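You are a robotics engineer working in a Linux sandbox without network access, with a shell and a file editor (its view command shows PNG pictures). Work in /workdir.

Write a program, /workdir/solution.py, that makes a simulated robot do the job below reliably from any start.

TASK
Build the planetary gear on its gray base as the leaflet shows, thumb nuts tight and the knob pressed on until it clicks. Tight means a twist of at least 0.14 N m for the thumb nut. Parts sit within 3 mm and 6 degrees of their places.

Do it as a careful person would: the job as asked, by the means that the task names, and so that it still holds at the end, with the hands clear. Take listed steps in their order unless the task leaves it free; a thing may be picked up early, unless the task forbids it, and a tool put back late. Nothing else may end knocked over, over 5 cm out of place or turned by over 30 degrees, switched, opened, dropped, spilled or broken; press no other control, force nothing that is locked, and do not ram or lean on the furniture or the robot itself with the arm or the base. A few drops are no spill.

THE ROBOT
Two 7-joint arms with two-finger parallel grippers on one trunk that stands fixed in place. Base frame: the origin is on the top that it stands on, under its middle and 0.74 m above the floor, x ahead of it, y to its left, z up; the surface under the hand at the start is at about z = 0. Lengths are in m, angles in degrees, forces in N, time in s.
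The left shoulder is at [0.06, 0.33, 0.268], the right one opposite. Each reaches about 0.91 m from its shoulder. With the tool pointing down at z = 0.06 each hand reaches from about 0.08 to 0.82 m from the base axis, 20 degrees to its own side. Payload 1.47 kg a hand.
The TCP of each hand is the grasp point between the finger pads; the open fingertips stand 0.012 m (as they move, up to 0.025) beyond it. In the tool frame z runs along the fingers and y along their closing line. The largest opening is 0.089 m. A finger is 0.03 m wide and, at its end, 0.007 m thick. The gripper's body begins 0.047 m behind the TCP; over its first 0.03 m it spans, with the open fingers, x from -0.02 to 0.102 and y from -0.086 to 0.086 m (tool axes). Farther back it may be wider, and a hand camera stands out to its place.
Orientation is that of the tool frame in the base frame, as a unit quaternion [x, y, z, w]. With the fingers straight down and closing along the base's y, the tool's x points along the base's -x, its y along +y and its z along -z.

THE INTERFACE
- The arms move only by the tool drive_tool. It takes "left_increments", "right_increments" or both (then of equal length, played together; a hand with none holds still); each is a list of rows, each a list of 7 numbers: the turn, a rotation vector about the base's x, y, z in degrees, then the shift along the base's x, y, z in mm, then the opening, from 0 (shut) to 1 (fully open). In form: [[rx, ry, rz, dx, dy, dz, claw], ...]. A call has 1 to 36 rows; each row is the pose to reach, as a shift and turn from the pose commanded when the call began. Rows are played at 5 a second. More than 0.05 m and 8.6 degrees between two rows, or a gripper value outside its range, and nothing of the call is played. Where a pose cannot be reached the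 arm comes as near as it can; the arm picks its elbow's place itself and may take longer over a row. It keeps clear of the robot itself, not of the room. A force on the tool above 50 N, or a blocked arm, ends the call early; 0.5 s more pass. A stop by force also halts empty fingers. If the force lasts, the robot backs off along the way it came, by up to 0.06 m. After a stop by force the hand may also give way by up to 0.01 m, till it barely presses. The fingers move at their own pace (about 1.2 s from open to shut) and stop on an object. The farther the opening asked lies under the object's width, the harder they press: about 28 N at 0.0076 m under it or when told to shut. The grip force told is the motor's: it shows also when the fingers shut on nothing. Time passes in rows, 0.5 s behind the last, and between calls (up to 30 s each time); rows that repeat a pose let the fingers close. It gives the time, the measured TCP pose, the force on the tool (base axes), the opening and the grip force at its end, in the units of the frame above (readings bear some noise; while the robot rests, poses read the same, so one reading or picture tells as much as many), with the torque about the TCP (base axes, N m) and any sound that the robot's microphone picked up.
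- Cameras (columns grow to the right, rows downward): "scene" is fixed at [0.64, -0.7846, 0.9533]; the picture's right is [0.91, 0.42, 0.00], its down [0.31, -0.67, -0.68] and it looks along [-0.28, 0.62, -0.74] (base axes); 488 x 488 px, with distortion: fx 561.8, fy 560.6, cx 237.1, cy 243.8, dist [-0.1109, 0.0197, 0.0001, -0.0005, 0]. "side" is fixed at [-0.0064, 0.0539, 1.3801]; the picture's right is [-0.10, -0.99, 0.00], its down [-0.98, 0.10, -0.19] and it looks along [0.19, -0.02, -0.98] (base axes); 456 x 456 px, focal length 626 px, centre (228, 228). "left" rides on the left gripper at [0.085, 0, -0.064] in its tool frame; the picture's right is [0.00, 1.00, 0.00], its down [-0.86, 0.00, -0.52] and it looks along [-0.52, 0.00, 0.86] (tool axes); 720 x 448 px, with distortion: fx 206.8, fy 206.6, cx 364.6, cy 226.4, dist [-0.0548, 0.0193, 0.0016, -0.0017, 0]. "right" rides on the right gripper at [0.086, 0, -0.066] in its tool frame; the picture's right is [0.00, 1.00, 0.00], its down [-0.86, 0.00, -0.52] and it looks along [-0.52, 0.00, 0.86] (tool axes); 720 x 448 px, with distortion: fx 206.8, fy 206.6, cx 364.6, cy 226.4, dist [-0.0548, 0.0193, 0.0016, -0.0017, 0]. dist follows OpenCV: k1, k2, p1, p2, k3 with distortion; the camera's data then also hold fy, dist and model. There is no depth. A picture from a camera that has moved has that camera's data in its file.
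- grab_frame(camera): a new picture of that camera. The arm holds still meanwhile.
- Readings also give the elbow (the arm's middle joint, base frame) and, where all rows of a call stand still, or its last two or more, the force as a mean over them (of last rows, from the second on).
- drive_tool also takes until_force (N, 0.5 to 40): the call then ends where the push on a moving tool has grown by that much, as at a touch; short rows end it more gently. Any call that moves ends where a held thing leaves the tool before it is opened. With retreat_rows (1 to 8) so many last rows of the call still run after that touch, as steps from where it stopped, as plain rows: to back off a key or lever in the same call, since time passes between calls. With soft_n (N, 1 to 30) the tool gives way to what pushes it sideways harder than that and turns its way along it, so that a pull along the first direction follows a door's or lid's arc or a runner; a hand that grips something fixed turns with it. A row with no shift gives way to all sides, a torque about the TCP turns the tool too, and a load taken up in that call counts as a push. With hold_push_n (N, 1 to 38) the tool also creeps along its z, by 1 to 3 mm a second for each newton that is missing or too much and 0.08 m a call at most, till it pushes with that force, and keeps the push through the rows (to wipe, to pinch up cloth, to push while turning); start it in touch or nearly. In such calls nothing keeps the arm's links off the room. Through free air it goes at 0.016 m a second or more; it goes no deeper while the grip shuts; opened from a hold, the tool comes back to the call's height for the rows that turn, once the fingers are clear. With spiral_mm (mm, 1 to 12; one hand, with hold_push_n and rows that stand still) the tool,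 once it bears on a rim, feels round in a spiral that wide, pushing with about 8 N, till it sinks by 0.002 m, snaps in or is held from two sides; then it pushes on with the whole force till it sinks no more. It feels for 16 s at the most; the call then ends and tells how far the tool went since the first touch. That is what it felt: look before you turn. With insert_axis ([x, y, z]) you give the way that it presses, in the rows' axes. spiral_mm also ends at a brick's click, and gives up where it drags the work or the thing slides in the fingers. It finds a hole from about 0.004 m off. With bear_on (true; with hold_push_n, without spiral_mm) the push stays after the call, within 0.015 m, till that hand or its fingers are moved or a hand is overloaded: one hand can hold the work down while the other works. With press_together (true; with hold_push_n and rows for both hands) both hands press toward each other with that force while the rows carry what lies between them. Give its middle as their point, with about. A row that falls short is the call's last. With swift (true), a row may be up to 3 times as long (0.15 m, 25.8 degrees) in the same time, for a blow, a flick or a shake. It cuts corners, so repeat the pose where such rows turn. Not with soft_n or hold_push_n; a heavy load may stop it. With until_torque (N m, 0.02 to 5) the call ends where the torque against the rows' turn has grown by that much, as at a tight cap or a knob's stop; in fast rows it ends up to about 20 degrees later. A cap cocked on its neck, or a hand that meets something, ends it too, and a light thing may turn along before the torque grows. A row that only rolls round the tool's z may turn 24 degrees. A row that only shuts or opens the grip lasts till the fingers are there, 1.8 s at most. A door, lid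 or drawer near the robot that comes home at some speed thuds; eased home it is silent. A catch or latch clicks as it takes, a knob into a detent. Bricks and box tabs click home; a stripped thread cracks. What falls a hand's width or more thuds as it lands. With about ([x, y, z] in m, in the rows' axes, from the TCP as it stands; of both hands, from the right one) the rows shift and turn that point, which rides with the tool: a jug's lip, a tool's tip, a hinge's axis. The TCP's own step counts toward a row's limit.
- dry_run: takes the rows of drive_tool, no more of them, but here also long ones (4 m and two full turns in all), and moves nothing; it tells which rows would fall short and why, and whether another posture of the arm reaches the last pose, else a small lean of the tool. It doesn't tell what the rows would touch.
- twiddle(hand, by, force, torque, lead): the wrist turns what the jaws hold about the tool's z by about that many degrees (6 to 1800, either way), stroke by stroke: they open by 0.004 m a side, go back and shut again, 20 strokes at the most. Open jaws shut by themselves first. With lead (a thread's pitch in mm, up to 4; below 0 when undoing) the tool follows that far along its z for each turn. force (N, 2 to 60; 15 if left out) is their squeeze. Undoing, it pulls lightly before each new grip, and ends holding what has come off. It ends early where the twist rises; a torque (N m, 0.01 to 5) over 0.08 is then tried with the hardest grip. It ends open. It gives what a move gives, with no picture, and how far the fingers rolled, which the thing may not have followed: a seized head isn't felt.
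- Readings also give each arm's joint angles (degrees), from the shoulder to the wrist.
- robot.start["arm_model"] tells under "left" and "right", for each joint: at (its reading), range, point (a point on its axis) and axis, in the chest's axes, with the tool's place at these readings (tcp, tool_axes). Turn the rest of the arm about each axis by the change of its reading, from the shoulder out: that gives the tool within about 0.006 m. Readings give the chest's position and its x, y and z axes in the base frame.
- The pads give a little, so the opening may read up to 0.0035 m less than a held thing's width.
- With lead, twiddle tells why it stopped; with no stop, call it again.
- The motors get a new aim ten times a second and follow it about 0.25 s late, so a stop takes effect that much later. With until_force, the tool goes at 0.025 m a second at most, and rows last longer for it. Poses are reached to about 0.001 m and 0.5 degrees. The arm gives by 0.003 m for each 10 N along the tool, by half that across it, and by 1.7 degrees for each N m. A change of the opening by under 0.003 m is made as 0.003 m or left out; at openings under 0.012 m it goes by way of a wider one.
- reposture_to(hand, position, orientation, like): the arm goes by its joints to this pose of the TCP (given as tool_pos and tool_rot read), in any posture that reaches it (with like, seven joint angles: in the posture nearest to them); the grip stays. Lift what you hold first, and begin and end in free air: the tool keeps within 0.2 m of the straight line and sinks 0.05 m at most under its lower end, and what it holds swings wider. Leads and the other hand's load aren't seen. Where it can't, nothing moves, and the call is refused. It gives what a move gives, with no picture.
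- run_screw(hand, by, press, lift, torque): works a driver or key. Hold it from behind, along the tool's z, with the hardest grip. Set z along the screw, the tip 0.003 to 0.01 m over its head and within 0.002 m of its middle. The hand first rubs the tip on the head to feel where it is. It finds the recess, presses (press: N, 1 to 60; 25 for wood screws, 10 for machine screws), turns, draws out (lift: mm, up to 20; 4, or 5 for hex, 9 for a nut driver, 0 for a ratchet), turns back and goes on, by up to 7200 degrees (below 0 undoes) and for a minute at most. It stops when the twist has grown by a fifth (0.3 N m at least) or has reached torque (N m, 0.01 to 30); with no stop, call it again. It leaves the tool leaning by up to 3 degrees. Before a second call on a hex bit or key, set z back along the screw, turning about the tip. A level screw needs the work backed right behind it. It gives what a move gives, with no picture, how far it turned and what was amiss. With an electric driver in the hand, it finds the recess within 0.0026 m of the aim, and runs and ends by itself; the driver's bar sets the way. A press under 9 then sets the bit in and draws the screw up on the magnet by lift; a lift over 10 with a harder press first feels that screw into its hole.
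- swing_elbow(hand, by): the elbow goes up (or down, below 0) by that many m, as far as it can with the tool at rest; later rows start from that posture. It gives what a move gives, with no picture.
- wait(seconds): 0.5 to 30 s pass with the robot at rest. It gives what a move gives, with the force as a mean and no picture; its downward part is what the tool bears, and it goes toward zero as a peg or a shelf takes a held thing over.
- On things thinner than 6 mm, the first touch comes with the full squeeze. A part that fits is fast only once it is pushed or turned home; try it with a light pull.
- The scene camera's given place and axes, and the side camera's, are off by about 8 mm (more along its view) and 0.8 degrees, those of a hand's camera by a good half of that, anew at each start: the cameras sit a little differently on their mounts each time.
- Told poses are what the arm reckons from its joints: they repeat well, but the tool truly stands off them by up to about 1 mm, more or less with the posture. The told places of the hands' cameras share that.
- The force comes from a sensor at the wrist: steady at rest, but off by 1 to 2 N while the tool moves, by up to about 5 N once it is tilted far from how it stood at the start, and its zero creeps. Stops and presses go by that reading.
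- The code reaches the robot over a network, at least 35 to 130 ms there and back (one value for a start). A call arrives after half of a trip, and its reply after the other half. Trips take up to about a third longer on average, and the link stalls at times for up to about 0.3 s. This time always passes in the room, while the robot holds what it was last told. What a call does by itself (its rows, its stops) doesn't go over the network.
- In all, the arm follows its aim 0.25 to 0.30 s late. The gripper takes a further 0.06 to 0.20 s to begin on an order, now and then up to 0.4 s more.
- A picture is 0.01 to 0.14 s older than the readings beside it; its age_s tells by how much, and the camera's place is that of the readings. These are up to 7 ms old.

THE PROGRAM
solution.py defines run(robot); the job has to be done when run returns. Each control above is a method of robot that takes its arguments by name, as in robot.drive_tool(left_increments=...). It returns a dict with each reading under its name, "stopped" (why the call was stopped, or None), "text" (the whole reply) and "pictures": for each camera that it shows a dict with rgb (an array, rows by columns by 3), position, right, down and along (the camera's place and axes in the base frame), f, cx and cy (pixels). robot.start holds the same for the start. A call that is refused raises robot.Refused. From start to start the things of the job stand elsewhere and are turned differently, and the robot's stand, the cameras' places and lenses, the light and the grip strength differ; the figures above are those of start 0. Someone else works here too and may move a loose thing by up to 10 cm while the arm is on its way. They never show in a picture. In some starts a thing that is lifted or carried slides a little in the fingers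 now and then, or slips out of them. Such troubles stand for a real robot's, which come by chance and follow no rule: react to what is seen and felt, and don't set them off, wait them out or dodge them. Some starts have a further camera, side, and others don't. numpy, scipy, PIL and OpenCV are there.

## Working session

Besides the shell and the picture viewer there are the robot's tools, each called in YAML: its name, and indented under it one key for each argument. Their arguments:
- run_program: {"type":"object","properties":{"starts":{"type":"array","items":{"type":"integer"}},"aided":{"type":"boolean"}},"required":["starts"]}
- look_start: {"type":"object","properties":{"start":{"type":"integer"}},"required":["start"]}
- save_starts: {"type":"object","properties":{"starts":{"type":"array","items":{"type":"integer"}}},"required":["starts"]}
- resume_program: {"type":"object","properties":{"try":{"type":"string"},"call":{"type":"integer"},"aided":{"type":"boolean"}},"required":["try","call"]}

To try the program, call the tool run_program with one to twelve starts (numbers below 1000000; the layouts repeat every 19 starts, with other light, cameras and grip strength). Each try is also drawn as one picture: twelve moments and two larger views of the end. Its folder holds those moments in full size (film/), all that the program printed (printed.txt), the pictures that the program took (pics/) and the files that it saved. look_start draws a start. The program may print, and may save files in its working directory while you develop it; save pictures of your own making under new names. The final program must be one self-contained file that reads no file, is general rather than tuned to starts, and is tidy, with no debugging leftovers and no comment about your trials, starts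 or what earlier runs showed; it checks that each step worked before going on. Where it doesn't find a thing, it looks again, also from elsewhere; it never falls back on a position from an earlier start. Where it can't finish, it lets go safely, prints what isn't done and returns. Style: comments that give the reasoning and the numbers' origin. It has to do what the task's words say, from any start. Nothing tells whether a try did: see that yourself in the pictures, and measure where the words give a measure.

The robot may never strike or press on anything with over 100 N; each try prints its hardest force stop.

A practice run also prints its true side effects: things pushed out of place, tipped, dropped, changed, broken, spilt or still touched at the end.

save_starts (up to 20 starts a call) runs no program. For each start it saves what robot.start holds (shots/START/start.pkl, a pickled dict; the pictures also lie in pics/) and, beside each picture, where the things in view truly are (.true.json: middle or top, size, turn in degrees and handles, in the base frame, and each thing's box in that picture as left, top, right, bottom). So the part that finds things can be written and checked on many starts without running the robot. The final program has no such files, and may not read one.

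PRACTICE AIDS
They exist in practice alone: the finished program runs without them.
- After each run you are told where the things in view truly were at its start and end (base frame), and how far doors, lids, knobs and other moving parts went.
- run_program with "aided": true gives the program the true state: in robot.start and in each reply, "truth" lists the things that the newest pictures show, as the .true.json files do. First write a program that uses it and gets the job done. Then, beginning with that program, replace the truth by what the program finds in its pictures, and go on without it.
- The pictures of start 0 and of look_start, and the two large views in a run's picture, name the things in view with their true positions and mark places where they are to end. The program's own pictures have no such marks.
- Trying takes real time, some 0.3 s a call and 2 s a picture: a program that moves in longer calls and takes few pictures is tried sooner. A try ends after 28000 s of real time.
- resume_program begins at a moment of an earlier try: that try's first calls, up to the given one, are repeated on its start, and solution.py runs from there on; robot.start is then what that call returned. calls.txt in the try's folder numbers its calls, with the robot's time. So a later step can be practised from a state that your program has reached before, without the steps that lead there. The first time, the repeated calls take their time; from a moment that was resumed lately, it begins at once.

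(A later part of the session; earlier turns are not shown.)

```bash
cd /workdir; cat src/h_job.py
```

```text
# ---------------------------------------------------------------------------------------------
# Taking parts and setting them down
# ---------------------------------------------------------------------------------------------

Handling = namedtuple("Handling", "tip width entry release seat")
# In mm: how high the fingertips hold a part and how wide it is there; then the heights of its
# underside where it first meets the gear, where the fingers let go, and where it belongs.
# Parts are held as deep as the gear leaves room for, so that a slide doesn't lose them at once.
HANDLING = {shape: Handling(*np.array(sizes) * MM) for shape, sizes in {
    BEARING: (5.5, 22, 18, 13.3, 11.5), PIN: (17, 8, 18, 6, 6), BUSHING: (6, 12, 52, 18, 18),
    PLANET: (13.5, 20, 52, 22, 22), SUN: (32, 8, 24, 12, 12), RING: (7, 17, 34, 27.5, 18),
    SPACER: (3, 14, 57, 35, 18), CARRIER: (8, 26, 76, 44, 44), NUT: (14, 21, 56.3, 56.3, 50),
    KNOB: (13, 29.3, 76, 66, 64)}.items()}
CARRY_Z = 0.16      # TCP height with a part: even the sun, slid to the fingertips, then clears the studs
PAD_ENDS = np.array([[-15 * MM, 0, TIP], [15 * MM, 0, TIP]])
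AMPLE = 8 * MM      # more room than this for the hand is no better

# A hand at a part: the part, the tool's pose, the part's width there, the drawbacks, counted as room lost,
# the arm and the fingers' opening.
Way = namedtuple("Way", "part pos rot width cost arm gap", defaults=[None, 0.0])
DETOUR = 9 * MM     # the cost of a hold from which the part has to be set down and taken anew


def upright_holds(thing):
    """The ways to hold a part that stands, or is tipped by up to 40 degrees."""
    shape, how = thing.shape, HANDLING[thing.shape]
    if shape is RING:   # by its wall, at a gap: the inner pad then rests evenly on two teeth
        places = [(polar(57.5 * MM, a), a + quarter) for a in np.arange(42) * shape.period for quarter in (-90, 90)]
    else:   # the hand comes straight down, so the pads have to pass a tipped part on both sides
        up = thing.rot.inv().apply(Z)
        places = [((0, 0), bearing_of(up) + a) for a in range(0, 360, 15)
                  if abs(np.hypot(*up[:2]) * math.sin(math.radians(a))) * (shape.height - how.tip) < 3 * MM]
    # In a tight spot it is held higher up, or near an end of the pads.
    holds = [(0, along, z) for along in (0, -10, 10) for z in {how.tip, max(how.tip, shape.height - 8 * MM)}]
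    # Beside a column or the mast the hand has to lean. Only the pads' lower corner then gets down beside the
    # part, so it holds within a few mm of that corner, and the flat bearing close above the table.
    for lean in (15, -15, 30, -30, 45, -40):
        inset, low = 5 - abs(lean) / 14, 2 * MM if shape is BEARING else how.tip
        holds.append((lean, (inset - 15) * np.sign(lean), low + inset * MM * abs(math.sin(math.radians(lean)))))
    for lean, along, z in holds:
        cost = 0.0 if z == how.tip and not along else DETOUR + abs(lean) / 15 * MM
        for xy, yaw in places:
            rot = tool(yaw, lean)
            pos = at(xy, z) - rot.apply([along * MM, 0, TIP])
            yield Way(thing, thing.pos + thing.rot.apply(pos), thing.rot * rot, how.width, cost)


def fallen_holds(thing):
    """The ways to hold a part that lies on its side or its head.

    The hand can lean from -40 to 55 degrees over the table, so one grip can turn a part by a
    quarter. It is held at 4/5 of its length, which keeps the pads off the table when it is stood up.
    """
    shape, heading, across = thing.shape, bearing_of(thing.axis), 2 * thing.shape.radius
    # Each as: the hand's yaw and lean, the place along the pads (mm) and along the part, width, cost.
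    if thing.axis[2] < -0.75:
        holds = [(yaw, lean, 0, 0.8, across, cost)
                 for yaw in range(0, 360, 15) for lean, cost in ((-30, 0), (0, DETOUR))]
    else:
        holds = [(heading, 55, -15, 0.8, across, 0), (heading, 45, -15, 0.8, across, MM)]
        # Where there's no room for that, it is fetched out as it lies: by its sides, or end to end.
        holds += [(heading + half, lean, along, share, across, DETOUR + (abs(along) / 10 + abs(share - 0.5)) * MM)
                  for half in (0, 180) for lean, along in ((0, 0), (0, -10), (0, 10), (25, -11), (-25, 11))
                  for share in (0.2, 0.5, 0.8)]
        if abs(thing.axis[2]) < 0.35:
            length = shape.height + across * abs(thing.axis[2])
            holds += [(heading + quarter, 0, along, 0.5, length, DETOUR + 2 * MM)
                      for quarter in (-90, 90) for along in (0, -10, 10)]
    for yaw, lean, along, share, width, cost in holds:
        point, rot = thing.pos + thing.axis * share * shape.height, tool(yaw, lean)
        for deep, risk in ((12 * MM, 0), (4 * MM, 2 * MM)):     # how far the pads reach below its axis
            z = max(thing.bottom + 1.2 * MM, point[2] - deep, 1.2 * MM) - rot.apply(PAD_ENDS)[:, 2].min()
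            yield Way(thing, at(point - rot.apply([along * MM, 0, TIP]), z), rot, width, cost + risk)


def tool_for(held, pos, rot):
    """The pose of the tool that puts a held part at this pose."""
    turned = rot * held.rot.inv()
    return pos - turned.apply(held.pos), turned


def leans_alike(one, other):
    """Whether two ways use the same hand at the same lean."""
    return one.arm is other.arm and abs(one.rot.apply(X)[2] - other.rot.apply(X)[2]) < 0.1


def akin(one, other, angle=17):
    """Whether two ways are so much alike that what hinders one hinders the other."""
    return (leans_alike(one, other) and np.linalg.norm((one.pos - other.pos)[:2]) < 25 * MM
            and (one.rot * other.rot.inv()).magnitude() < math.radians(angle))


class Porter(Cell):
    """Takes loose parts, carries them and sets them down."""

    def __init__(self, robot):
        super().__init__(robot)
        self.tried = []     # the ways used in the present step; after a setback others are favoured

    def room(self, way, but):
        """The hand's distance from all but one part. While the fingers close, 2 mm are as good as ample."""
        opened, closed = (self.clearance(way.pos, way.rot, gap, but) for gap in (way.gap, way.width))
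        return min(opened, max(closed, 4 * closed))

    def best(self, ways, but=None):
        """The way that leaves the hand most room for its cost, or None. Among equals the wrist stays mid-range."""
        def cost(way):
            off = wrap(bearing_of(way.rot.apply(Y)) - 90 - way.arm.bearing(way.pos) - 180)
            return way.cost + abs(off) * 0.015 * MM

        chosen, most = None, -math.inf
        for price, way in sorted(((cost(way), way) for way in ways), key=lambda entry: entry[0]):
            if AMPLE - price <= most:
                break
            # An overlap counts fourfold, but isn't ruled out: the hand goes down by feel.
            room = self.room(way, but)
            merit = min(AMPLE, room, 4 * room) - price - 5 * MM * sum(akin(way, other) for other in self.tried)
            if merit > most and room > -4 * MM and all(way.arm.posture(at(way.pos, z), spin(a) * way.rot) is not None
                                                       for z, a in ((way.pos[2], -5), (CARRY_Z, 5))):
                chosen, most = way, merit
        return chosen

    def ways_to_take(self, thing):
        """All ways to take a part. The left hand, on the base's side, is preferred, and 7 mm to spare at each pad."""
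        ends = [thing]
        if thing.shape in EITHER_WAY and thing.axis[2] < 0.3:
            top = thing.pos + thing.axis * thing.shape.height
            ends.append(Thing(thing.shape, top, thing.rot * tool(0), thing.among))
        # The robot keeps its fingers 4 mm off its columns. Opened wider, they come down on both sides of that zone.
        spares = (20, 7) if self.column_near(thing.middle) else (7, 3)
        return [way._replace(arm=arm, gap=min(way.width + 2 * spare * MM, FULL_GAP),
                             cost=way.cost + 4 * MM * (second + (arm is self.right)))
                for end in ends for way in (upright_holds if end.axis[2] > 0.75 else fallen_holds)(end)
                for arm in self.arms for second, spare in enumerate(spares)]

    def approach(self, thing):
        """Brings a hand over a loose part. Gives the way to take it."""
        ways = self.ways_to_take(thing)
        for _ in range(30):
            way = self.best(ways, thing)
            if way is None:
                break
            if self.go(way.arm, at(way.pos, TRAVEL_Z), way.rot):
                way.arm.drive(gap=way.gap, rest=0)
                if way.arm.reaches(way.pos):
                    return way
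            # The robot is in its own way. Another turn of the hand seldom helps; another lean or hand does.
            ways = [other._replace(cost=other.cost + 5 * MM * leans_alike(other, way))
                    for other in ways if not akin(other, way, 6)]
            self.tried.append(way)
        self.things.remove(thing)
        self.missed.append(thing)
        raise Setback("no hand can get at it")

    def is_hemmed_in(self, thing, room):
        """Whether a part has fallen onto the table or the base where the fingers have less than this room."""
        if thing.stands or thing.hole is not None or thing.bottom > BASE_TOP + 4 * MM:
            return False
        way = self.best(self.ways_to_take(thing), thing)
        return way is None or self.room(way, thing) < room

    def ways_out(self, thing):
        """Shifts that bring a part away from its neighbours, the best first, each with a hand's pose on top of it."""
        def room(move):
            own = thing.moved(move).posts()
            # Beside tall things, the leaflets and the wall among them, the hand needs some 30 mm more.
            apart = np.linalg.norm(own[:, None, :2] - posts[:, :2], axis=2) - posts[:, 2] - 0.03 * (posts[:, 3] > 0.09)
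            edge = np.minimum(np.maximum(*self.short_of_leaflets(own)), self.base[1] + 0.5 - own[:, 1]) - 0.03
            return (np.minimum(apart.min(1), edge) - own[:, 2]).min()

        arm, others = self.looker(thing.pos), [one for one in self.things + self.built(self.left) if one is not thing]
        posts = np.concatenate([self.fixed] + [other.posts() for other in others])
        posts, own = posts[posts[:, 3] > thing.bottom + 3 * MM], thing.posts()
        tops = own[own[:, 3] > own[:, 3].max() - MM]
        heading, shares = bearing_of(thing.axis), np.linspace(0, 1, 5)
        ways = [Way(thing, at(top, top[3]) - rot.apply([along * MM, 0, TIP]), rot, 0.0, 0.0, arm) for top in tops
                for rot in (tool(heading + a) for a in range(0, 360, 30)) for along in (0, -10, 10)]
        moves = [at(polar(length * MM, heading + a), 0.0) for length in (15, 30, 45) for a in range(0, 360, 15)]
        for move in sorted((move for move in moves if room(move) > room(0.0)), key=room, reverse=True):
            if all(thing.moved(share * move + Z * MM).sunk(others) < 0.02 for share in shares[1:]):
                way = self.best([way for way in ways if all(
                    self.clearance(way.pos + share * move, way.rot, 0.0, thing) > 0 for share in shares)], thing)
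                if way:
                    yield move, way

    def draw_out(self, thing):
        """Draws a part out of a tight spot, if there is a way, with the shut fingers pressed lightly on top of it."""
        for move, way in self.ways_out(thing):
            arm = way.arm
            if self.go(arm, at(way.pos, TRAVEL_Z), way.rot):
                self.tried.append(way)
                arm.drive(gap=0.0)
                arm.steer(way.pos - Z * 4 * MM, way.rot, step=0.003, until_force=2)
                if arm.pos[2] < way.pos[2] + 4 * MM:
                    # The pads' rubber holds it better than what it lies on. The base stays put up to 4 N sideways.
                    arm.drive(arm.aim + move, step=0.002, hold_push_n=3)
                    arm.aim, self.base_in_doubt = arm.pos, True
                arm.rise(TRAVEL_Z, step=0.01)
                self.things.remove(thing)
                raise Lost("it had to be drawn out of a tight spot", thing.middle + move)

    def known(self, shape, near=None):
        """The loose part of a kind that is surest, or the one at a place."""
        things = [thing for thing in self.things if thing.shape is shape]
        if near is not None:
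            things = [thing for thing in things if np.linalg.norm((thing.pos - near)[:2]) < 12 * MM]
        return max(things, key=lambda thing: thing.rank, default=None)

    def look_closely(self, way):
        """Lowers the fingertips to 15 mm above a part and looks at it. Gives it, or None if it isn't there."""
        arm, part = way.arm, way.part
        above = part.posts()[:, 3].max() + 15 * MM - (way.pos + way.rot.apply(PAD_ENDS))[:, 2].min()
        if arm.drive(way.pos + Z * above, way.rot, way.gap, step=0.005, rest=2, until_force=5):
            raise Setback("the hand met something on its way down")
        sign = part if part.hole is None else part.among[0]     # a pin shows faintly, its rack plainly
        seen = sign.moved().fit([arm.view()], ON_A_LEVEL)
        if seen.merit < FAINT * LEAST_MERIT[sign.shape] or np.linalg.norm(seen.middle - sign.middle) > 4 * MM:
            return None
        return part.within(sign.pos, sign.rot).out_of(seen.pos, seen.rot)

    def take(self, thing):
        """Closes a hand on a loose part. Gives the arm that holds it."""
        shape, way = thing.shape, self.approach(thing)
        arm = way.arm
        self.tried.append(way)
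        if thing.stands or thing.hole is not None:
            # Things may have been moved meanwhile, so the part and its neighbours are looked for anew.
            self.note(arm.view(), KINDS)
            thing = self.known(shape, thing.pos)
            way = thing and self.best([other for other in self.ways_to_take(thing) if akin(other, way)], thing)
            if not way:
                raise Setback("things no longer stand where they were seen")
        held, seen = way.part.within(way.pos, way.rot), self.look_closely(way)
        if seen is None and thing.hole is not None:
            raise Setback("the rack is no longer where it was seen")
        self.things.remove(thing)
        if seen is None:
            raise Lost("it is no longer where it was seen", thing.middle)
        pos, rot = tool_for(held, seen.pos, seen.rot)
        arm.steer(pos, rot, step=0.005 if thing.stands else 0.002, until_force=4)
        if np.linalg.norm(arm.pos - pos) > 3.5 * MM:
            raise Lost("the fingers didn't get down beside it", thing.middle)
        arm.drive(gap=0.0)
        if thing.hole is not None:
            self.racked.remove(thing.hole)
        if abs(arm.gap - HANDLING[shape].width) > 2.5 * MM if thing.stands else arm.gap < 4 * MM:
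            raise Lost("the fingers didn't close on it", thing.middle)
        # The pads have centred it between them; along them it is where it stood.
        arm.held = seen.within(arm.pos, arm.rot)
        arm.held.pos[1] = held.pos[1]
        return arm

    def back_off(self, arm):
        """Draws a hand away from a column; fingers that have closed within 4 mm of one aren't moved along it."""
        column = self.column_near(arm.pos)
        if column:
            arm.drive(arm.aim + at(polar(10 * MM, column.bearing(arm.pos)), 2 * MM), step=0.003, until_force=9)

    def lift(self, arm):
        """Lifts the held part, by feel at first: it may stand in a hole or between others. None weighs over 3 N."""
        self.back_off(arm)
        if arm.drive(at(arm.aim, min(arm.aim[2] + 20 * MM, CARRY_Z)), step=0.003, rest=0, until_force=9):
            self.let_go(arm)
            self.base_in_doubt = True
            raise Lost("it is held fast", arm.pos)
        arm.rise(CARRY_Z, step=0.02)

    def inspect(self, arm):
        """Looks whether the held part has slid up or down in the fingers, and where it now is. Gives the picture."""
        view, thing = arm.view(), arm.load
        thing.among = self.built(arm)[1:]
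        x, y, z = arm.rot.as_matrix().T
        if thing.shape is RING:     # held at its rim, it also turns in the fingers
            freedoms = [shift(x, 2 * MM), shift(y, 0.5 * MM), shift(Z, 2 * MM), turn(Z, 3), turn(x, 1), turn(y, 3)]
        else:
            freedoms = [shift(x, 0.2 * MM), shift(y, 0.2 * MM), shift(Z, 2 * MM), turn(Z, 0.5)]
        depth = thing.shape.height - HANDLING[thing.shape].tip
        same = thing.moved().fit([view], freedoms, WIDE if thing.shape is RING else (2, 1.5, 1.2))
        slid = max((thing.moved(-Z * s).fit([view], freedoms) for s in np.arange(-8 * MM, depth, 3 * MM)),
                   key=lambda other: other.merit)
        # Little of a part shows between the black pads, so a slide is believed only where it is plain.
        if slid.merit > max(same.merit + 0.15, 0.33) and abs(slid.pos[2] - thing.pos[2]) > 3 * MM:
            arm.held = slid.within(arm.pos, arm.rot)
        elif thing.shape is RING:
            arm.held = same.within(arm.pos, arm.rot)
        return view

    def bring(self, arm, pos, rots):
        """Carries the held part to above a place, in the turn that leaves most room. Gives that turn, or None."""
        shape, gap = arm.held.shape, arm.gap + 7 * MM
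        way = self.best([Way(Thing(shape, pos, rot), *tool_for(arm.held, pos, rot), gap, 0.0, arm, gap)
                         for rot in rots])
        if way is None or not self.go(arm, at(way.pos, CARRY_Z), way.rot):
            return None
        self.tried.append(way)
        return way.part.rot

    def lower(self, arm, pos, rot, **options):
        """Steers the held part to a pose. Gives the reason of a stop, or None."""
        return arm.steer(*tool_for(arm.held, pos, rot), **options)

    def let_go(self, arm):
        """Opens the fingers a little and draws them up, clear of the part."""
        arm.held = None
        arm.drive(gap=max(arm.gap + 7 * MM, arm.aim_gap))
        self.back_off(arm)
        arm.rise(arm.aim[2] + 45 * MM, step=0.01)

    def is_handy(self, thing):
        """Whether the left hand could take a part at no cost."""
        return self.best([way for way in self.ways_to_take(thing) if way.cost == 0]) is not None

    def set_down(self, arm):
        """Puts the held part on free table, handy for the left hand: upright, else on its side. Gives it."""
        def beyond_hand(rest):
            """By how much the lean that this rest takes lies outside the hand's range, -40 to 55 degrees."""
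            return max(abs(lean - math.copysign(rest, lean) - 7.5) - 47.5 - slack, 0)

        held, shape = arm.held, arm.held.shape
        lean = math.degrees(math.atan2(held.axis[0], -held.axis[2]))
        # A squat part that is let go at up to 25 degrees from a rest finds it by itself; a slender one falls over.
        slack = 0 if shape in (PIN, SUN) else 25
        tilt = min(RESTS[shape], key=lambda rest: (beyond_hand(rest), rest))
        upright, lean = tilt == 0, float(np.clip(lean - math.copysign(tilt, lean), -40, 55))
        if abs(held.axis[1]) > 0.5:     # held end to end, it can't be stood up
            upright, lean = False, 0.0
        rots = [tool(yaw, lean) * held.rot for yaw in range(0, 360, 30)]
        z = max(shape.depth(rots[0]), MM - tool(0, lean).apply(PAD_ENDS - held.pos)[:, 2].min())
        posts = np.concatenate([thing.posts() for thing in self.things + self.built(arm)])
        # The other kit begins 0.45 m to the right of the base.
        places = [np.array([x, y]) for x in np.arange(0.2, 0.5, 0.02)
                  for y in np.arange(max(-0.14, self.base[1] - 0.34), self.base[1] + 0.3, 0.02)]
        room = [(np.linalg.norm(posts[:, :2] - xy, axis=1) - posts[:, 2]).min() for xy in places]
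        for k in np.argsort(room)[::-1]:
            pos = at(places[k], z)
            if room[k] < shape.radius + 10 * MM:
                break
            if not 0.3 < self.left.distance(pos) < 0.58:
                continue
            if upright:
                handy = rots if self.is_handy(Thing(shape, at(pos, 0.0), spin(0))) else []
            else:
                handy = [rot for rot in rots if self.is_handy(Thing(shape, pos, rot))]
            rot = self.bring(arm, pos, handy)
            if rot is not None:
                self.lower(arm, pos + Z * 30 * MM, rot, step=0.02)
                self.lower(arm, pos - Z * 12 * MM, rot, step=0.002, until_force=2)
                thing = arm.load
                self.let_go(arm)
                return thing
        raise Stuck("there is no free place to set a part down")
```

```bash
cd /workdir; cat src/i_build.py
```

```text
# ---------------------------------------------------------------------------------------------
# Building
# ---------------------------------------------------------------------------------------------

# The leaflet's steps in their order, each as a part and its place on the base.
LEAFLET = [(shape, xy) for shape, places in (
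    (BEARING, MIDDLE), (PIN, PIN_HOLES), (BUSHING, PIN_HOLES), (PLANET, PIN_HOLES), (SUN, MIDDLE), (RING, MIDDLE),
    (SPACER, STUDS), (CARRIER, MIDDLE), (NUT, STUDS), (KNOB, MIDDLE)) for xy in places]


def is_fit_to_set_in(held):
    """The long parts leave a leaning hand room above the gear; the others have to be held just as planned."""
    if held.shape in (PIN, SUN):
        return held.axis[2] < -0.5
    planned = np.array([0, 0, TIP + HANDLING[held.shape].tip])
    return held.axis[2] < -0.99 and (np.abs(held.pos - planned)[::2] < 4 * MM).all()


class Builder(Porter):
    """Builds the parts in, one after the other."""

    home = False    # whether the present part was felt to go in: a nut till it was tight, the knob till it clicked

    def phase(self, shape):
        """The turn on the base at which a part's teeth or holes fit, or None for a round part."""
        planets = [thing.yaw for thing in self.seated if thing.shape is PLANET]
        # The planets have 15 teeth, the sun 12 and the ring 42.
        mean = np.angle(np.exp(15j * np.radians(planets)).sum(), deg=True) / 15
        return {PLANET: mean, SUN: -mean * 15 / 12, RING: mean * 15 / 42, CARRIER: 0.0}.get(shape)

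    def seat(self, arm, shape, xy):
        """A part in its place, where this arm reckons that to be."""
        thing = Thing(shape, at(xy, HANDLING[shape].seat), spin(self.phase(shape) or 0))
        thing = thing.out_of(arm.base.pos, arm.base.rot)
        thing.among = self.built(arm)
        return thing

    def is_in(self, arm):
        """Whether the held part is down in its place. Where it doesn't seem so, it may have slid in the fingers."""
        how = HANDLING[arm.held.shape]
        low = how.release + np.clip((how.entry - how.release) / 3, 1.2 * MM, 3.5 * MM)
        if arm.load.pos[2] > low:
            self.inspect(arm)
        return arm.load.pos[2] < low

    def probe(self, arm, pos, rot, caught, **push):
        """Lowers the held part toward a pose till it bears; if it has caught, it is lifted first. Gives if it is in."""
        if caught:
            z = arm.load.pos[2]
            arm.rise(arm.aim[2] + 3 * MM, step=0.003)
            self.lower(arm, at(pos, z + 2 * MM), rot)
        self.lower(arm, pos, rot, **push)
        return self.is_in(arm)

    def seek_pocket(self, arm, place, rot):
        """Tries the bearing at one spot after another. Gives whether it went in.

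        The spiral's push would tip so flat a part in the fingers. The spots spread as in a sunflower till
        it sinks into the pocket's chamfer, about 1 mm wide and deep; then they gather where it sank deepest.
        """
        touches = np.zeros((0, 3))
        for k in range(30):
            middle, radius = place, 0.6 * MM * math.sqrt(k)
            depths = np.percentile(touches[:, 2], 75) - touches[:, 2] if k else np.zeros(1)
            if depths.max() > 0.7 * MM:
                middle, radius = np.average(touches, 0, np.exp(depths / (0.3 * MM))), 0.3 * MM
            spot = at(middle[:2] + polar(radius, k * 137.5), HANDLING[BEARING].release)
            if self.probe(arm, spot, rot, k > 0, step=0.0005, until_force=2):
                return True
            touches = np.r_[touches, [arm.load.pos]]
        return False

    def feel_in(self, arm, place, rot):
        """Lowers the held part onto its place, feeling for it where it catches. Gives whether it went in."""
        shape, how = arm.held.shape, HANDLING[arm.held.shape]
        x, y = (unit(at(arm.rot.apply(axis), 0.0)) for axis in (X, Y))
        # The spiral finds a single hole. The ring and the carrier have to be right in their turn as well,
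        # so they are lifted and tried a little aside instead.
        # An offset is given as steps along the pads, across them and in the turn; a step is about the part's play.
        if shape in (RING, CARRIER):
            offsets = [(0, 0, 0), (0, 0, 0), (1, 0, 0), (-1, 0, 0), (0, 0, 1), (0, 0, -1), (0, 1, 0), (0, -1, 0),
                       (2, 0, 0), (-2, 0, 0), (0, 0, 2), (0, 0, -2)]
        else:
            offsets = [(0, 0, 0), (0, 0, 1), (0, 0, -1)]
        keyed = self.phase(shape) is not None
        beyond = 6 * MM if shape is NUT else MM if how.release == how.seat else 0
        for k, (along, across, twist) in enumerate(offsets):
            aside = place + (along * x + across * y) * (0.6 if shape is CARRIER else 1.1) * MM
            turned = spin(keyed * twist * math.degrees(0.6 * MM / shape.radius)) * rot
            if self.probe(arm, at(aside, how.release - beyond), turned, k > 0,
                          step=0.002, until_force=4 if shape is NUT else 8):
                return True
            if shape not in (RING, CARRIER):
                z = arm.load.pos[2]
                self.base_in_doubt |= not arm.feel(2 + k)
                if arm.load.pos[2] < z - 3 * MM:
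                    place = arm.load.pos
                if self.is_in(arm):
                    return True
        return False

    def set_in(self, arm, seat):
        """Carries the held part to its place and into it. Gives whether it went in; if not, it is lifted again."""
        shape, how = seat.shape, HANDLING[seat.shape]
        step = 15 if self.phase(shape) is None else shape.period
        rot = self.bring(arm, at(seat.pos, how.release), [seat.rot * spin(a) for a in np.arange(0, 359, step)])
        if rot is None:
            return False
        self.lower(arm, at(seat.pos, how.entry + 30 * MM), rot, step=0.02)
        if not self.base_stands(arm, self.inspect(arm)):
            self.base_in_doubt = True
            raise Setback("the base seems to have moved")
        if shape not in (RING, CARRIER) or is_fit_to_set_in(arm.held):
            self.lower(arm, at(seat.pos, how.entry + 3 * MM), rot, step=0.005, until_force=4)
            if (self.seek_pocket if shape is BEARING else self.feel_in)(arm, seat.pos, rot):
                return True
        self.lift(arm)
        return False

    def tighten(self, arm):
        """Runs a nut down its stud till the wrist feels it tight. Gives whether it did.

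        The thread's pitch is 1 mm, so it takes about 6 turns. 0.14 N m are asked for; the pads slip
        at little more than 0.2 N m, and the last calls ask less in case the grip is weak.
        """
        how, torques = HANDLING[NUT], [0.22, 0.22, 0.22, 0.19, 0.17, 0.16]
        way = min(arm.load.pos[2], how.entry) - how.seat
        arm.held, self.base_in_doubt = None, True
        while torques:
            # The hand follows the thread even where the pads slip, so it is given one spare turn at a time.
            reply = self.robot.twiddle(hand=arm.side, by=float(np.clip(way / MM * 360 + 180, 360, 1800)), lead=1,
                                       torque=torques[0] if way > 0 else torques.pop(0), force=15)
            stop = arm.finish(reply, guarded=True)
            arm.aim, arm.aim_rot, arm.aim_gap = arm.pos, arm.rot, arm.gap
            if "torque asked" in str(stop):
                return True
            way -= max(reply["fingers rolled"], 180) / 360 * MM
            arm.drive(at(arm.aim, how.seat + max(way, 0) + how.tip + TIP), tool(arm.yaw))
        return False

    def press(self, arm):
        """Presses the knob on, which takes about 18 N. Gives whether it clicked."""
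        for force in (22, 30, 38):
            arm.drive(arm.aim - Z * 10 * MM, step=0.002, until_force=force)
            if "snap" in str(arm.reply.get("heard")):
                return True
        return False

    def tamp(self, arm, seat, aside=(0.0, 0.0)):
        """Presses with the shut fingers on a part that may lie askew in its seat. Gives whether it is down there.

        The bearing stands 4.5 mm proud of its pocket, so fingers that sink by more than 3.3 mm have found it empty.
        """
        down = seat.pos + at(aside, seat.shape.height + TIP)
        arm.drive(down + Z * (seat.shape.height + 2 * MM), gap=0.0, step=0.005, until_force=4)
        arm.steer(down - Z * 6 * MM, arm.aim_rot, step=0.001, until_force=4)
        if arm.pos[2] > down[2] + 1.5 * MM:
            arm.feel(2)
            self.base_in_doubt = True
        is_down = -3.3 * MM < arm.pos[2] - down[2] < 1.5 * MM
        arm.rise(arm.aim[2] + 45 * MM, step=0.01)   # still shut: fingers that open while they bear can jam
        return is_down

    def level_ring(self, arm, seat, ring):
        """Presses down the high side of a ring that is part way on; it leaves no room for a finger inside it."""
        side, self.home = bearing_of(-ring.axis), False
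        aside = polar(58 * MM, side)    # the middle of its wall
        if any(self.go(arm, at(seat.pos[:2] + aside, TRAVEL_Z), tool(side + quarter)) for quarter in (-90, 90)):
            self.tamp(arm, seat, aside)

    def on_the_way(self, seat):
        """A part in its place, and at each height above it where it may have caught."""
        how = HANDLING[seat.shape]
        return [seat.moved(Z * z) for z in np.arange(0, how.entry - how.seat + 3 * MM, 3 * MM)]

    def check(self, seat, view):
        """The part just let go, if a picture shows it in its place; else None."""
        freedoms = [shift(Z, 2 * MM), turn(Z, 3), shift(X, 0.1 * MM), shift(Y, 0.1 * MM)]
        rots = spins(PLANET) if seat.shape is PLANET else [seat.rot]
        fits = [Thing(seat.shape, thing.pos, rot, seat.among).fit([view], freedoms)
                for thing in self.on_the_way(seat) for rot in rots]
        best = max(fits, key=lambda thing: thing.merit + 0.05 * self.sits(thing, seat))
        least = LEAST_MERIT[RING] if seat.shape is RING else min(FAINT * LEAST_MERIT[seat.shape], 0.2)
        return best if self.sits(best, seat) and best.merit > least else None

    def read_planets(self, arm, view):
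        """Measures how the planets are turned, as the sun may have turned them on its way in."""
        built = self.built(arm)
        for planet, where in zip(self.seated, built[-len(self.seated):]):
            if planet.shape is PLANET:
                others = [thing for thing in built if thing is not where]
                seen = max((Thing(PLANET, where.pos, rot, others).fit([view], ON_A_LEVEL) for rot in spins(PLANET)),
                           key=lambda thing: thing.merit)
                if seen.merit > LEAST_MERIT[PLANET]:
                    planet.rot = spin(seen.yaw - arm.base.yaw)

    @staticmethod
    def sits(thing, seat):
        """Pictures tell a small part's height to 3 mm only, but one that catches stands at least 6 mm too high.

        The ring can catch on one side alone; being large, it is also told better.
        """
        off, (height, tilt) = thing.middle - seat.middle, (2 * MM, 2.5) if seat.shape is RING else (3.5 * MM, 5)
        return np.linalg.norm(off[:2]) < 2.5 * MM and abs(off[2]) < height and thing.tilt < tilt

    def recover(self, shape, xy, places):
        """Seeks a missing part near each place in turn. Gives it if it sits in its seat, else enters it as loose."""
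        places = [(place, True) for place in places]
        while places:
            place, first = places.pop(0)
            arm, views = self.look_round(place)
            if len(views) < 2:
                continue
            seat = self.seat(arm, shape, xy)
            guesses = self.on_the_way(seat)
            if shape is PIN and self.known(RACK):   # it may have slid back into its hole
                guesses += self.pins(self.known(RACK), {0, 1, 2} - set(self.racked))
            nearby = [guess for guess in guesses if np.linalg.norm(guess.pos[:2] - place) < 0.14]
            thing = self.search(shape, place, arm, views, nearby)
            # It takes more to believe that it is elsewhere after it was felt to go in.
            least = max(0.75 * LEAST_MERIT[shape], 0.3) + 0.08 * self.home
            if thing and thing.merit > least:
                off = thing.middle - seat.middle
                if shape is BEARING and np.linalg.norm(off) < 6 * MM:
                    if self.go(arm, at(seat.pos, TRAVEL_Z), arm.aim_rot) and self.tamp(arm, seat):
                        return seat.within(arm.base.pos, arm.base.rot)
                elif self.sits(thing, seat) and (self.home or shape not in (NUT, KNOB)):
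                    return thing.within(arm.base.pos, arm.base.rot)
                elif shape is RING and np.linalg.norm(off[:2]) < 5 * MM and thing.bottom < 30 * MM:
                    self.level_ring(arm, seat, thing)
                    raise Lost("it lay askew", seat.pos)
                thing = next((pin for pin in guesses if pin.hole is not None and alike(pin, thing)), thing)
                self.racked += [thing.hole] * (thing.hole is not None)
                self.things.append(thing)
                return None
            if self.home:   # it shows too faintly to tell, but nowhere else either
                return seat.within(arm.base.pos, arm.base.rot)
            if first and thing and thing.merit > least - 0.06 and np.linalg.norm(thing.middle[:2] - place) > 40 * MM:
                places.insert(0, (thing.middle[:2], False))     # it is worth a closer look
        return None

    def attempt(self, shape, xy, tries):
        """One attempt at a step. Gives the part, in the base's frame, if it is then built in."""
        self.home = False
        if not self.known(shape):
            self.survey(0.03 * (tries % 3 - 1))
        if not self.known(shape):
            last_seen = [thing.pos[:2] for thing in self.missed[::-1] if thing.shape is shape]
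            return self.recover(shape, xy, [*last_seen, self.base, *np.array(self.spots())])
        thing = self.known(shape)
        # The more attempts have failed, the more room is asked for; but the last ones go for it where it lies.
        if tries < 10 and self.is_hemmed_in(thing, tries * 0.5 * MM):
            self.draw_out(thing)
        # The ring and the carrier need all the accuracy that a hold taken from the bare table has.
        exact = thing.stands or shape not in (RING, CARRIER)
        arm = self.take(thing)
        seat = self.seat(arm, shape, xy)
        # A nut or the knob that is already on its shaft may cling to it, and is only driven home.
        if shape not in (NUT, KNOB) or np.linalg.norm((arm.load.pos - seat.pos)[:2]) > 3 * MM:
            self.lift(arm)
            if not (exact and is_fit_to_set_in(arm.held) and self.set_in(arm, seat)):
                thing = self.set_down(arm)
                if thing.axis[2] < 0.99:
                    return self.recover(shape, xy, [thing.middle[:2]])
                self.things.append(Thing(shape, at(thing.pos, 0.0), spin(thing.yaw)))
                return None
        seat.rot, hold = spin(arm.load.yaw), arm.aim
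        self.home = self.tighten(arm) if shape is NUT else self.press(arm) if shape is KNOB else True
        self.let_go(arm)
        if shape is BEARING:    # a picture hardly shows if it lies askew in its pocket
            self.home = self.tamp(arm, seat)
        view = arm.view()
        thing = self.check(seat, view)
        if not (thing and self.home):
            raise Lost("it doesn't seem to sit in its place", seat.pos)
        if shape is SUN:
            self.read_planets(arm, view)
        if shape is PLANET and self.seated[-1].shape is PLANET:
            # The sun goes in only if all planets are turned alike; feeling for the pin may have turned this one.
            off = wrap(self.seat(arm, shape, xy).yaw - thing.yaw, PLANET.period)
            if abs(off) > 3:
                arm.drive(hold + Z * MM, step=0.005, until_force=5)
                arm.drive(gap=0.0)
                arm.drive(rot=spin(off) * arm.aim_rot)
                self.let_go(arm)
                thing = self.check(seat, arm.view()) or thing
        return thing.within(arm.base.pos, arm.base.rot)

    def clear_hands(self):
        """Sets down what a hand still holds, and raises both."""
        for arm in self.arms:
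            if arm.held:
                self.lift(arm)
                self.things.append(self.set_down(arm))
            elif arm.aim[2] < TRAVEL_Z - MM:
                self.let_go(arm)
                arm.rise(TRAVEL_Z)

    def build_in(self, shape, xy):
        """One step of the leaflet, with as many attempts as it takes, up to sixteen."""
        trouble, self.home, self.tried = None, False, []
        for tries in range(16):
            try:
                if trouble:
                    self.clear_hands()
                if self.base_in_doubt:
                    self.follow_base()
                if isinstance(trouble, Lost):
                    thing = self.recover(shape, xy, [trouble.place])
                else:
                    thing = self.attempt(shape, xy, tries)
                trouble = None
                if thing:
                    self.seated.append(Thing(shape, at(xy, HANDLING[shape].seat), spin(thing.yaw)))
                    return
            except (Setback, self.robot.Refused) as why:
                print(f"The {shape.name}: {why}.")
                trouble = why
        raise Stuck(f"the {shape.name} could not be built in")

    def prepare(self):
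        """Finds the base, calibrates both cameras on it and looks where the parts are."""
        guess = self.find_base()
        for arm in self.arms:
            if not self.calibrate(arm, guess):
                raise Stuck(f"the {arm.side} camera could not be calibrated")
            self.base, guess = self.left.base.pos[:2], (*arm.base.pos[:2], arm.base.yaw)
        self.survey()


def run(robot):
    builder = Builder(robot)
    try:
        builder.prepare()
        for shape, xy in LEAFLET:
            builder.build_in(shape, xy)
        print("The planetary gear is built.")
    except Exception as why:    # whatever went wrong, the hands have to let go safely
        print(f"Stopped: {why}. Not done:", ", ".join(shape.name for shape, _ in LEAFLET[len(builder.seated):]))
    try:
        builder.clear_hands()
        for arm in builder.arms:
            builder.park(arm)
    except (Stuck, Setback, robot.Refused) as why:
        print(f"The hands could not be parked: {why}.")
```

```bash
cd /workdir; cat src/a_head.py src/b_arm.py src/c_view.py
```

```text
"""Builds the planetary gear of the leaflet on its gray base.

Only the two hand cameras are used. Each is first calibrated on the base, whose outline and holes
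are known. Every part is then looked at from straight above, taken from the top, looked at again
in the fingers, set in by feel and checked in a picture before the next one is fetched. A part that
has been moved, or has slipped out of the fingers, is sought from four sides, stood up and taken anew.

Lengths are in m and angles in degrees unless a name or a comment says otherwise.
"""
import math
from collections import namedtuple

import cv2
import numpy as np
from scipy.ndimage import gaussian_filter1d
from scipy.optimize import least_squares
from scipy.spatial.transform import Rotation

MM = 0.001
X, Y, Z = np.eye(3)


class Stuck(Exception):
    """The job can't be carried on; the text says why."""


class Setback(Exception):
    """One attempt has failed; another may work."""


class Lost(Setback):
    """A part is not where it should be; it has to be sought near the place given."""

    def __init__(self, why, place):
        super().__init__(why)
        self.place = place[:2]


def polar(radius, angle):
    a = np.radians(angle)
    return np.stack([radius * np.cos(a), radius * np.sin(a)], -1)


def bearing_of(v):
    return math.degrees(math.atan2(v[1], v[0]))


def wrap(angle, period=360.0):
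    return (angle + period / 2) % period - period / 2


def at(xy, z):
    """Points with these x and y, at the height z."""
    xy = np.asarray(xy, float)[..., :2]
    return np.concatenate([xy, np.broadcast_to(z, xy.shape[:-1])[..., None]], -1)


def unit(v):
    return v / np.maximum(np.linalg.norm(v, axis=-1, keepdims=True), 1e-12)


def spin(angle):
    """A turn about the upright."""
    return Rotation.from_euler("z", angle, degrees=True)


# ---------------------------------------------------------------------------------------------
# The arms
# ---------------------------------------------------------------------------------------------

FULL_GAP = 89 * MM
TIP = 25 * MM           # the fingertips stand this far beyond the TCP at openings under 40 mm
CAMERA_OUT = 85 * MM    # from the tool's axis
TRAVEL_Z = 0.14         # TCP height of an empty hand: its tips clear the finished gear by 29 mm


def tool(yaw, lean=0.0):
    """Fingers down. At yaw 0 the camera is on the -x side; a lean above 0 raises the camera."""
    return Rotation.from_euler("ZY", [yaw, 180 + lean], degrees=True)


def hand_balls(gap):
    """The hand as balls (x, y, z, radius) in the tool frame, sized from the robot's description."""
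    balls = [(85, 0, -66, 22), (50, 0, -85, 20), (0, 0, -87, 40), (-50, 0, -135, 35),
             (0, 0, -165, 50), (0, 0, -235, 55)]
    for s in (-1, 1):
        y = gap / MM / 2
        balls += [(x, s * (y + 3.5), 21.5, 3.5) for x in (-12, -6, 0, 6, 12)]                   # the pad's end
        balls += [(x, s * (y + 3.5), z, 3.5) for x in (-12, 12) for z in (14, 6, -2, -10)]      # its sides
        balls += [(x, s * (y + 10.5), 13.5, 3.5) for x in (-5, 5)]                              # its backing
        balls += [(0, s * (y + 16), -18, 12), (0, s * 52, -45, 15), (0, s * 45, -87, 40)]
    return np.array(balls) * MM


class Arm:
    """One arm with its hand and camera."""

    def __init__(self, robot, side):
        self.robot, self.side, self.reply = robot, side, robot.start
        self.sign = 1 if side == "left" else -1
        model = robot.start["arm_model"][side]
        self.shoulder = np.array(robot.start["chest position"]) + model["point"][1]
        self.shoulder[:2] = (np.array(robot.start["chest position"]) + model["point"][0])[:2]
        self.limits = np.array(model["range"])
        self.aim, self.aim_rot, self.aim_gap = self.pos, self.rot, FULL_GAP
        self.mount = np.zeros(6)    # the correction of its camera's told place
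        self.base = None        # the base as this arm reckons it
        self.wall = math.inf    # y of the wall on the left
        self.parked = False
        self.held = None        # the part in its fingers, in the tool frame

    def read(self, name):
        return np.array(self.reply[f"{self.side}_{name}"], float)

    @property
    def pos(self):
        return self.read("tool_pos")

    @property
    def rot(self):
        return Rotation.from_quat(self.read("tool_rot"))

    @property
    def gap(self):
        return float(self.read("finger_gap"))

    @property
    def yaw(self):
        return bearing_of(self.aim_rot.apply([0, 1, 0])) - 90

    @property
    def load(self):
        """The held part in the robot's frame."""
        return self.held.out_of(self.pos, self.rot)

    def bearing(self, xy):
        return bearing_of(np.asarray(xy)[:2] - self.shoulder[:2])

    def distance(self, xy):
        return float(np.linalg.norm(np.asarray(xy)[:2] - self.shoulder[:2]))

    def within_reach(self, pos, least=0.215):
        """The nearest place, on the same line from the shoulder, where the hand can point down."""
        b = self.bearing(pos)
        for distance in np.arange(np.clip(self.distance(pos), least, 0.68), 0.69, 0.01):
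            pos = at(self.shoulder[:2] + polar(distance, b), pos[2])
            if self.posture(pos, tool(b + 180)) is not None:
                break
        return pos

    def posture(self, pos, rot):
        """Joint angles with the elbow straight above the arm's line, or None if there are none.

        Left to itself the arm lets its elbow drift outward, toward the wall; in this posture it
        takes the least room. The link sizes are those of the arm's model.
        """
        upper, upper_bend = math.hypot(0.293, 0.0525), math.atan2(0.0525, 0.293)
        fore, fore_bend = math.hypot(0.3425, 0.0775), math.atan2(0.0775, 0.3425)
        flange = pos - rot.apply([0, 0, 0.247]) - self.shoulder
        wrist = flange - at(polar(0.076, bearing_of(flange)), 0.0)
        for _ in range(30):     # the wrist's 76 mm offset turns with the forearm, hence the loop
            span = np.linalg.norm(wrist)
            if not 0.1 < span < upper + fore - 0.008:
                return None
            slant = math.acos(wrist[2] / span)
            j2 = slant - math.acos((upper ** 2 + span ** 2 - fore ** 2) / (2 * upper * span)) - upper_bend
            pitch = slant + math.acos((fore ** 2 + span ** 2 - upper ** 2) / (2 * fore * span)) + fore_bend
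            j1 = math.atan2(wrist[1], wrist[0])
            j5, j6, j7 = (Rotation.from_euler("ZY", [j1, pitch]).inv() * rot).as_euler("ZYZ")
            miss = flange + rot.apply(at(polar(0.076, -math.degrees(j7)), 0.0)) - wrist
            if np.linalg.norm(miss) < MM:
                joints = np.degrees([j1, j2, 0, pitch - j2, j5, j6, j7])
                joints[::2] *= -self.sign
                joints[6] = wrap(joints[6] - 180)
                free = (joints > self.limits[:, 0] + 2) & (joints < self.limits[:, 1] - 2)
                # Near the shoulder the elbow leans back, and its housing stands 0.11 m to the side.
                elbow = self.shoulder[1] + upper * math.sin(j2 + upper_bend) * math.sin(j1)
                bulge = 0.11 * math.cos(j1) + 0.055 * abs(math.sin(j1))
                return joints if free.all() and elbow + bulge < self.wall else None
            wrist = wrist + 0.6 * miss
        return None

    def finish(self, reply, guarded=False):
        """Takes a reply. After a stop the next rows count from where the hand stands."""
        self.reply, self.parked, stop = reply, False, reply["stopped"]
        if stop:
            self.aim, self.aim_rot = self.pos, self.rot
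        if self.held and (self.gap < 4 * MM or "left the tool" in str(stop)):     # the thinnest part is 8 mm wide
            self.held = None
            raise Lost("it slipped out of the fingers", self.pos)
        if stop and not guarded:
            raise Setback(stop)
        return stop

    def drive(self, pos=None, rot=None, gap=None, step=0.03, rest=1, **options):
        """A straight move in rows of the given step. Gives the reason of a stop, or None."""
        pos = self.aim if pos is None else np.asarray(pos, float)
        rot = self.aim_rot if rot is None else rot
        self.aim_gap = self.aim_gap if gap is None else min(gap, FULL_GAP)
        shift, turn = pos - self.aim, (rot * self.aim_rot.inv()).as_rotvec(degrees=True)
        n = min(36 - rest, math.ceil(max(np.linalg.norm(shift) / step, np.linalg.norm(turn) / 8, 1)))
        rows = [[*map(float, turn * k / n), *map(float, shift * k / n / MM), self.aim_gap / FULL_GAP]
                for k in [*range(1, n + 1)] + [n] * rest]
        reply = self.robot.drive_tool(**{f"{self.side}_increments": rows}, **options)
        self.aim, self.aim_rot = pos, rot
        return self.finish(reply, guarded=bool(options))

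    def reaches(self, pos):
        """Whether the hand could go straight to a place; the arm may be in its own way."""
        reply = self.robot.dry_run(**{f"{self.side}_increments": [[0, 0, 0, *map(float, (pos - self.aim) / MM), 0.5]]})
        return f"{self.side} hand would fall short" not in reply

    def steer(self, pos, rot, **options):
        """Like drive, but adds what the arm fell short of its last aim: friction holds it back alike on a like way."""
        return self.drive(pos + self.aim - self.pos, self.aim_rot * self.rot.inv() * rot, **options)

    def feel(self, width):
        """Feels in a spiral of this width (mm) for a hole, and pushes the part in. Gives whether it found one."""
        found = self.drive(rest=4, hold_push_n=8, spiral_mm=width, insert_axis=[0, 0, -1])
        self.aim, self.aim_rot = self.pos, self.rot
        return bool(found)

    def rise(self, z, step=0.03):
        if self.aim[2] < z:
            self.drive(at(self.aim, z), step=step, rest=0)

    def travel(self, pos, rot):
        """A move by the joints through free air. Gives whether the hand got there."""
        joints = self.posture(pos, rot)
        if joints is None:
            return False
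        try:
            reply = self.robot.reposture_to(hand=self.side, position=[*map(float, pos)],
                                            orientation=[*map(float, rot.as_quat())], like=[*map(float, joints)])
        except self.robot.Refused:
            return False
        self.aim, self.aim_rot = np.asarray(pos, float), rot
        self.finish(reply)
        return np.linalg.norm(self.pos - pos) < 5 * MM

    def view(self):
        """A new picture of this hand's camera."""
        view = View(self.robot.grab_frame(camera=self.side)["pictures"][self.side], self.mount)
        if self.base is not None:
            view.spare_fingers(self.pos, self.rot, self.gap)
        return view


# ---------------------------------------------------------------------------------------------
# Pictures
# ---------------------------------------------------------------------------------------------

FINGER_ROW, BODY_ROW = 250, 350     # the fingers show below the first row, the gripper's body below the second


def sample(image, uv):
    """The image's values at the pixels uv (any shape); zero outside."""
    flat = np.asarray(uv, np.float32).reshape(-1, 2)
    # cv2.remap takes maps of under 32768 a side, so the list is folded into rows.
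    grid = np.zeros((len(flat) // 256 + 1, 256, 2), np.float32)
    grid.reshape(-1, 2)[:len(flat)] = flat
    out = cv2.remap(image, grid, None, cv2.INTER_LINEAR, borderValue=0)
    return out.reshape((-1,) + image.shape[2:])[:len(flat)].reshape(uv.shape[:-1] + image.shape[2:])


class View:
    """One picture of a hand camera, with the camera's place."""

    def __init__(self, picture, mount):
        self.focal = np.array([picture["f"], picture.get("fy", picture["f"])])
        self.middle = np.array([picture["cx"], picture["cy"]])
        self.dist = np.array(picture.get("dist", [0.0] * 5), float)
        axes = Rotation.from_matrix([picture["right"], picture["down"], picture["along"]]).as_matrix()
        self.told = np.array(picture["position"], float), axes
        self.remount(mount)
        self.rgb = np.asarray(picture["rgb"], np.float32)
        # Logarithms make contrasts independent of the light; the 12 keeps the grain of black down.
        r, g, b = cv2.split(np.log(cv2.GaussianBlur(self.rgb, (0, 0), 0.6) + 12))
        self.tone = cv2.merge([(r + g + b) / 3, r - g, b - (r + g) / 2])    # light, red, blue
        gx, gy = (cv2.Sobel(self.tone, -1, *d) / 8 for d in ((1, 0), (0, 1)))
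        xx, yy, xy = (gx * gx).sum(2), (gy * gy).sum(2), (gx * gy).sum(2)
        # Edge direction as the doubled angle, so that an edge counts whichever side is lighter.
        # Its length levels off at 1 from a slope of about 3 % a pixel, well above the grain.
        self.lines = cv2.merge([xx - yy, 2 * xy]) / (xx + yy + 0.03 ** 2)[..., None]
        self.table = np.median(self.tone[:FINGER_ROW:4, 100:-100:4].reshape(-1, 3), 0)
        # Masks: on an edge, near an edge, not hidden by the hand, and away from the edges of known things.
        self.sharp = np.uint8(np.linalg.norm(self.lines, axis=2) > 0.5)
        self.busy = cv2.dilate(self.sharp, np.ones((13, 13)))
        self.clear = np.zeros(xx.shape, np.uint8)
        self.clear[4:FINGER_ROW, 4:-4] = 1
        self.open = self.clear > 0

    def spare_fingers(self, pos, rot, gap):
        """With a calibrated camera all of the picture can be used but the fingers themselves."""
        self.clear[4:BODY_ROW, 4:-4] = 1
        tip = np.interp(gap, [40 * MM, FULL_GAP], [TIP, 13 * MM]) / MM
        # Pad, backing and link of a finger, each as (half width, y beyond the gap, z) of its corners.
        pad = [(15.5, y, z) for y in (-0.3, 8) for z in (tip + 0.5, tip - 45)]
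        backing = [(9, 2, tip - 8), (9, 15, tip - 8), (13, 2, tip - 45), (13, 21, tip - 45)]
        link = [(13, 2, tip - 40), (13, 21, tip - 40), (17, 2, -50), (17, 66, -50)]
        for side in (-1, 1):
            for piece in (pad, backing, link):
                corners = np.array([(k * x, side * (gap / MM / 2 + y), z) for x, y, z in piece for k in (-1, 1)])
                uv = self.project(pos + rot.apply(corners * MM))
                cv2.fillConvexPoly(self.clear, cv2.convexHull(np.round(uv).astype(np.int32)), 0)

    def discount(self, things):
        """From now on only edges that none of these things accounts for count as sharp, and only theirs as busy."""
        drawn = np.zeros_like(self.clear)
        for thing in things:
            u, v = np.round(thing.edges(self)[1]).astype(int).T
            drawn[v, u] = 1
        self.open = (self.clear > 0) & (cv2.dilate(drawn, np.ones((7, 7))) == 0)
        self.sharp *= cv2.erode(self.clear, np.ones((5, 5))) * self.open
        self.busy = np.uint8(cv2.blur(np.float32(self.sharp), (13, 13)) > 0.05)

    def remount(self, mount):
        """Applies a correction of the told place: shift and turn (rad) in the camera's axes."""
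        place, axes = self.told
        self.place = place + mount[:3] @ axes
        self.axes = Rotation.from_rotvec(mount[3:6]).as_matrix() @ axes

    def project(self, points):
        """The pixels at which points show."""
        x, y, depth = np.tensordot(self.axes, points - self.place, (1, -1))
        x, y = np.clip(np.array([x, y]) / np.maximum(depth, 1e-3), -3, 3)
        k1, k2, p1, p2, k3 = self.dist
        r2 = x * x + y * y
        s = 1 + r2 * (k1 + r2 * (k2 + r2 * k3))
        bent = [x * s + 2 * p1 * x * y + p2 * (r2 + 2 * x * x), y * s + 2 * p2 * x * y + p1 * (r2 + 2 * y * y)]
        return np.stack(bent, -1) * self.focal + self.middle

    def cast(self, uv, z):
        """Where the rays through the pixels uv meet the level plane at height z."""
        plain = (np.asarray(uv, float).reshape(-1, 1, 2) - self.middle) / self.focal
        xy = cv2.undistortPoints(plain, np.eye(3), self.dist).reshape(-1, 2)
        rays = at(xy, 1.0) @ self.axes
        return self.place + rays * ((z - self.place[2]) / np.minimum(rays[:, 2], -1e-3))[:, None]

    def shows(self, uv):
        """Which pixels lie in the picture and aren't hidden by the hand."""
        return sample(self.clear, uv) > 0

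    def coloured(self, colour):
        """Which pixels lie within a colour's bounds."""
        return cv2.inRange(self.tone, self.table + colour[0], self.table + colour[1]) > 0

    def painted(self, uv, colour):
        """Whether most of the pixels along uv's last axis but one lie within a colour's bounds."""
        tone = sample(self.tone, uv) - self.table
        return ((tone > colour[0]) & (tone < colour[1])).all(-1).mean(-1) > 0.55

    def normals(self, points, tangents):
        """The pixels of edge points and the unit normals of their edges in the picture."""
        uv = self.project(points)
        along = unit(self.project(points + tangents * 0.1 * MM) - uv)
        return uv, np.stack([along[..., 1], -along[..., 0]], -1)

    def agreement(self, uv, normals):
        """Per point: 1 on an edge that runs as expected, 0 on plain ground, -1 on one across."""
        nx, ny = normals[..., 0], normals[..., 1]
        lines = sample(self.lines, uv)
        return lines[..., 0] * (nx * nx - ny * ny) + lines[..., 1] * 2 * nx * ny

    def snap(self, uv, normals, reach):
        """Moves each pixel along its normal, by reach at most, onto the sharpest edge. Also gives which met one."""
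        steps = np.arange(-reach - 2, reach + 2.01, 0.25)
        across = np.stack([normals[:, 1], -normals[:, 0]], -1)
        # Three neighbouring profiles are averaged against the grain.
        profile = sum(sample(self.rgb, (uv + k * across)[:, None] + normals[:, None] * steps[:, None])
                      for k in (-0.7, 0, 0.7)) / 3
        slope = np.linalg.norm(gaussian_filter1d(profile, 2.5, axis=1, order=1), axis=2)[:, 7:-7]
        slope *= 4 / (profile.mean((1, 2)) + 12)[:, None]
        peak = (slope[:, 1:-1] >= slope[:, :-2]) & (slope[:, 1:-1] > slope[:, 2:])
        merit = slope[:, 1:-1] * peak * np.exp(-0.5 * (steps[8:-8] / reach) ** 2)
        rows, i = np.arange(len(uv)), merit.argmax(1) + 1
        a, b, c = slope[rows, i - 1], slope[rows, i], slope[rows, i + 1]
        shift = steps[i + 7] + 0.125 * (c - a) / np.maximum(2 * b - a - c, 1e-9)
        return uv + normals * shift[:, None], (merit.max(1) > 0) & (b > 0.03)
```

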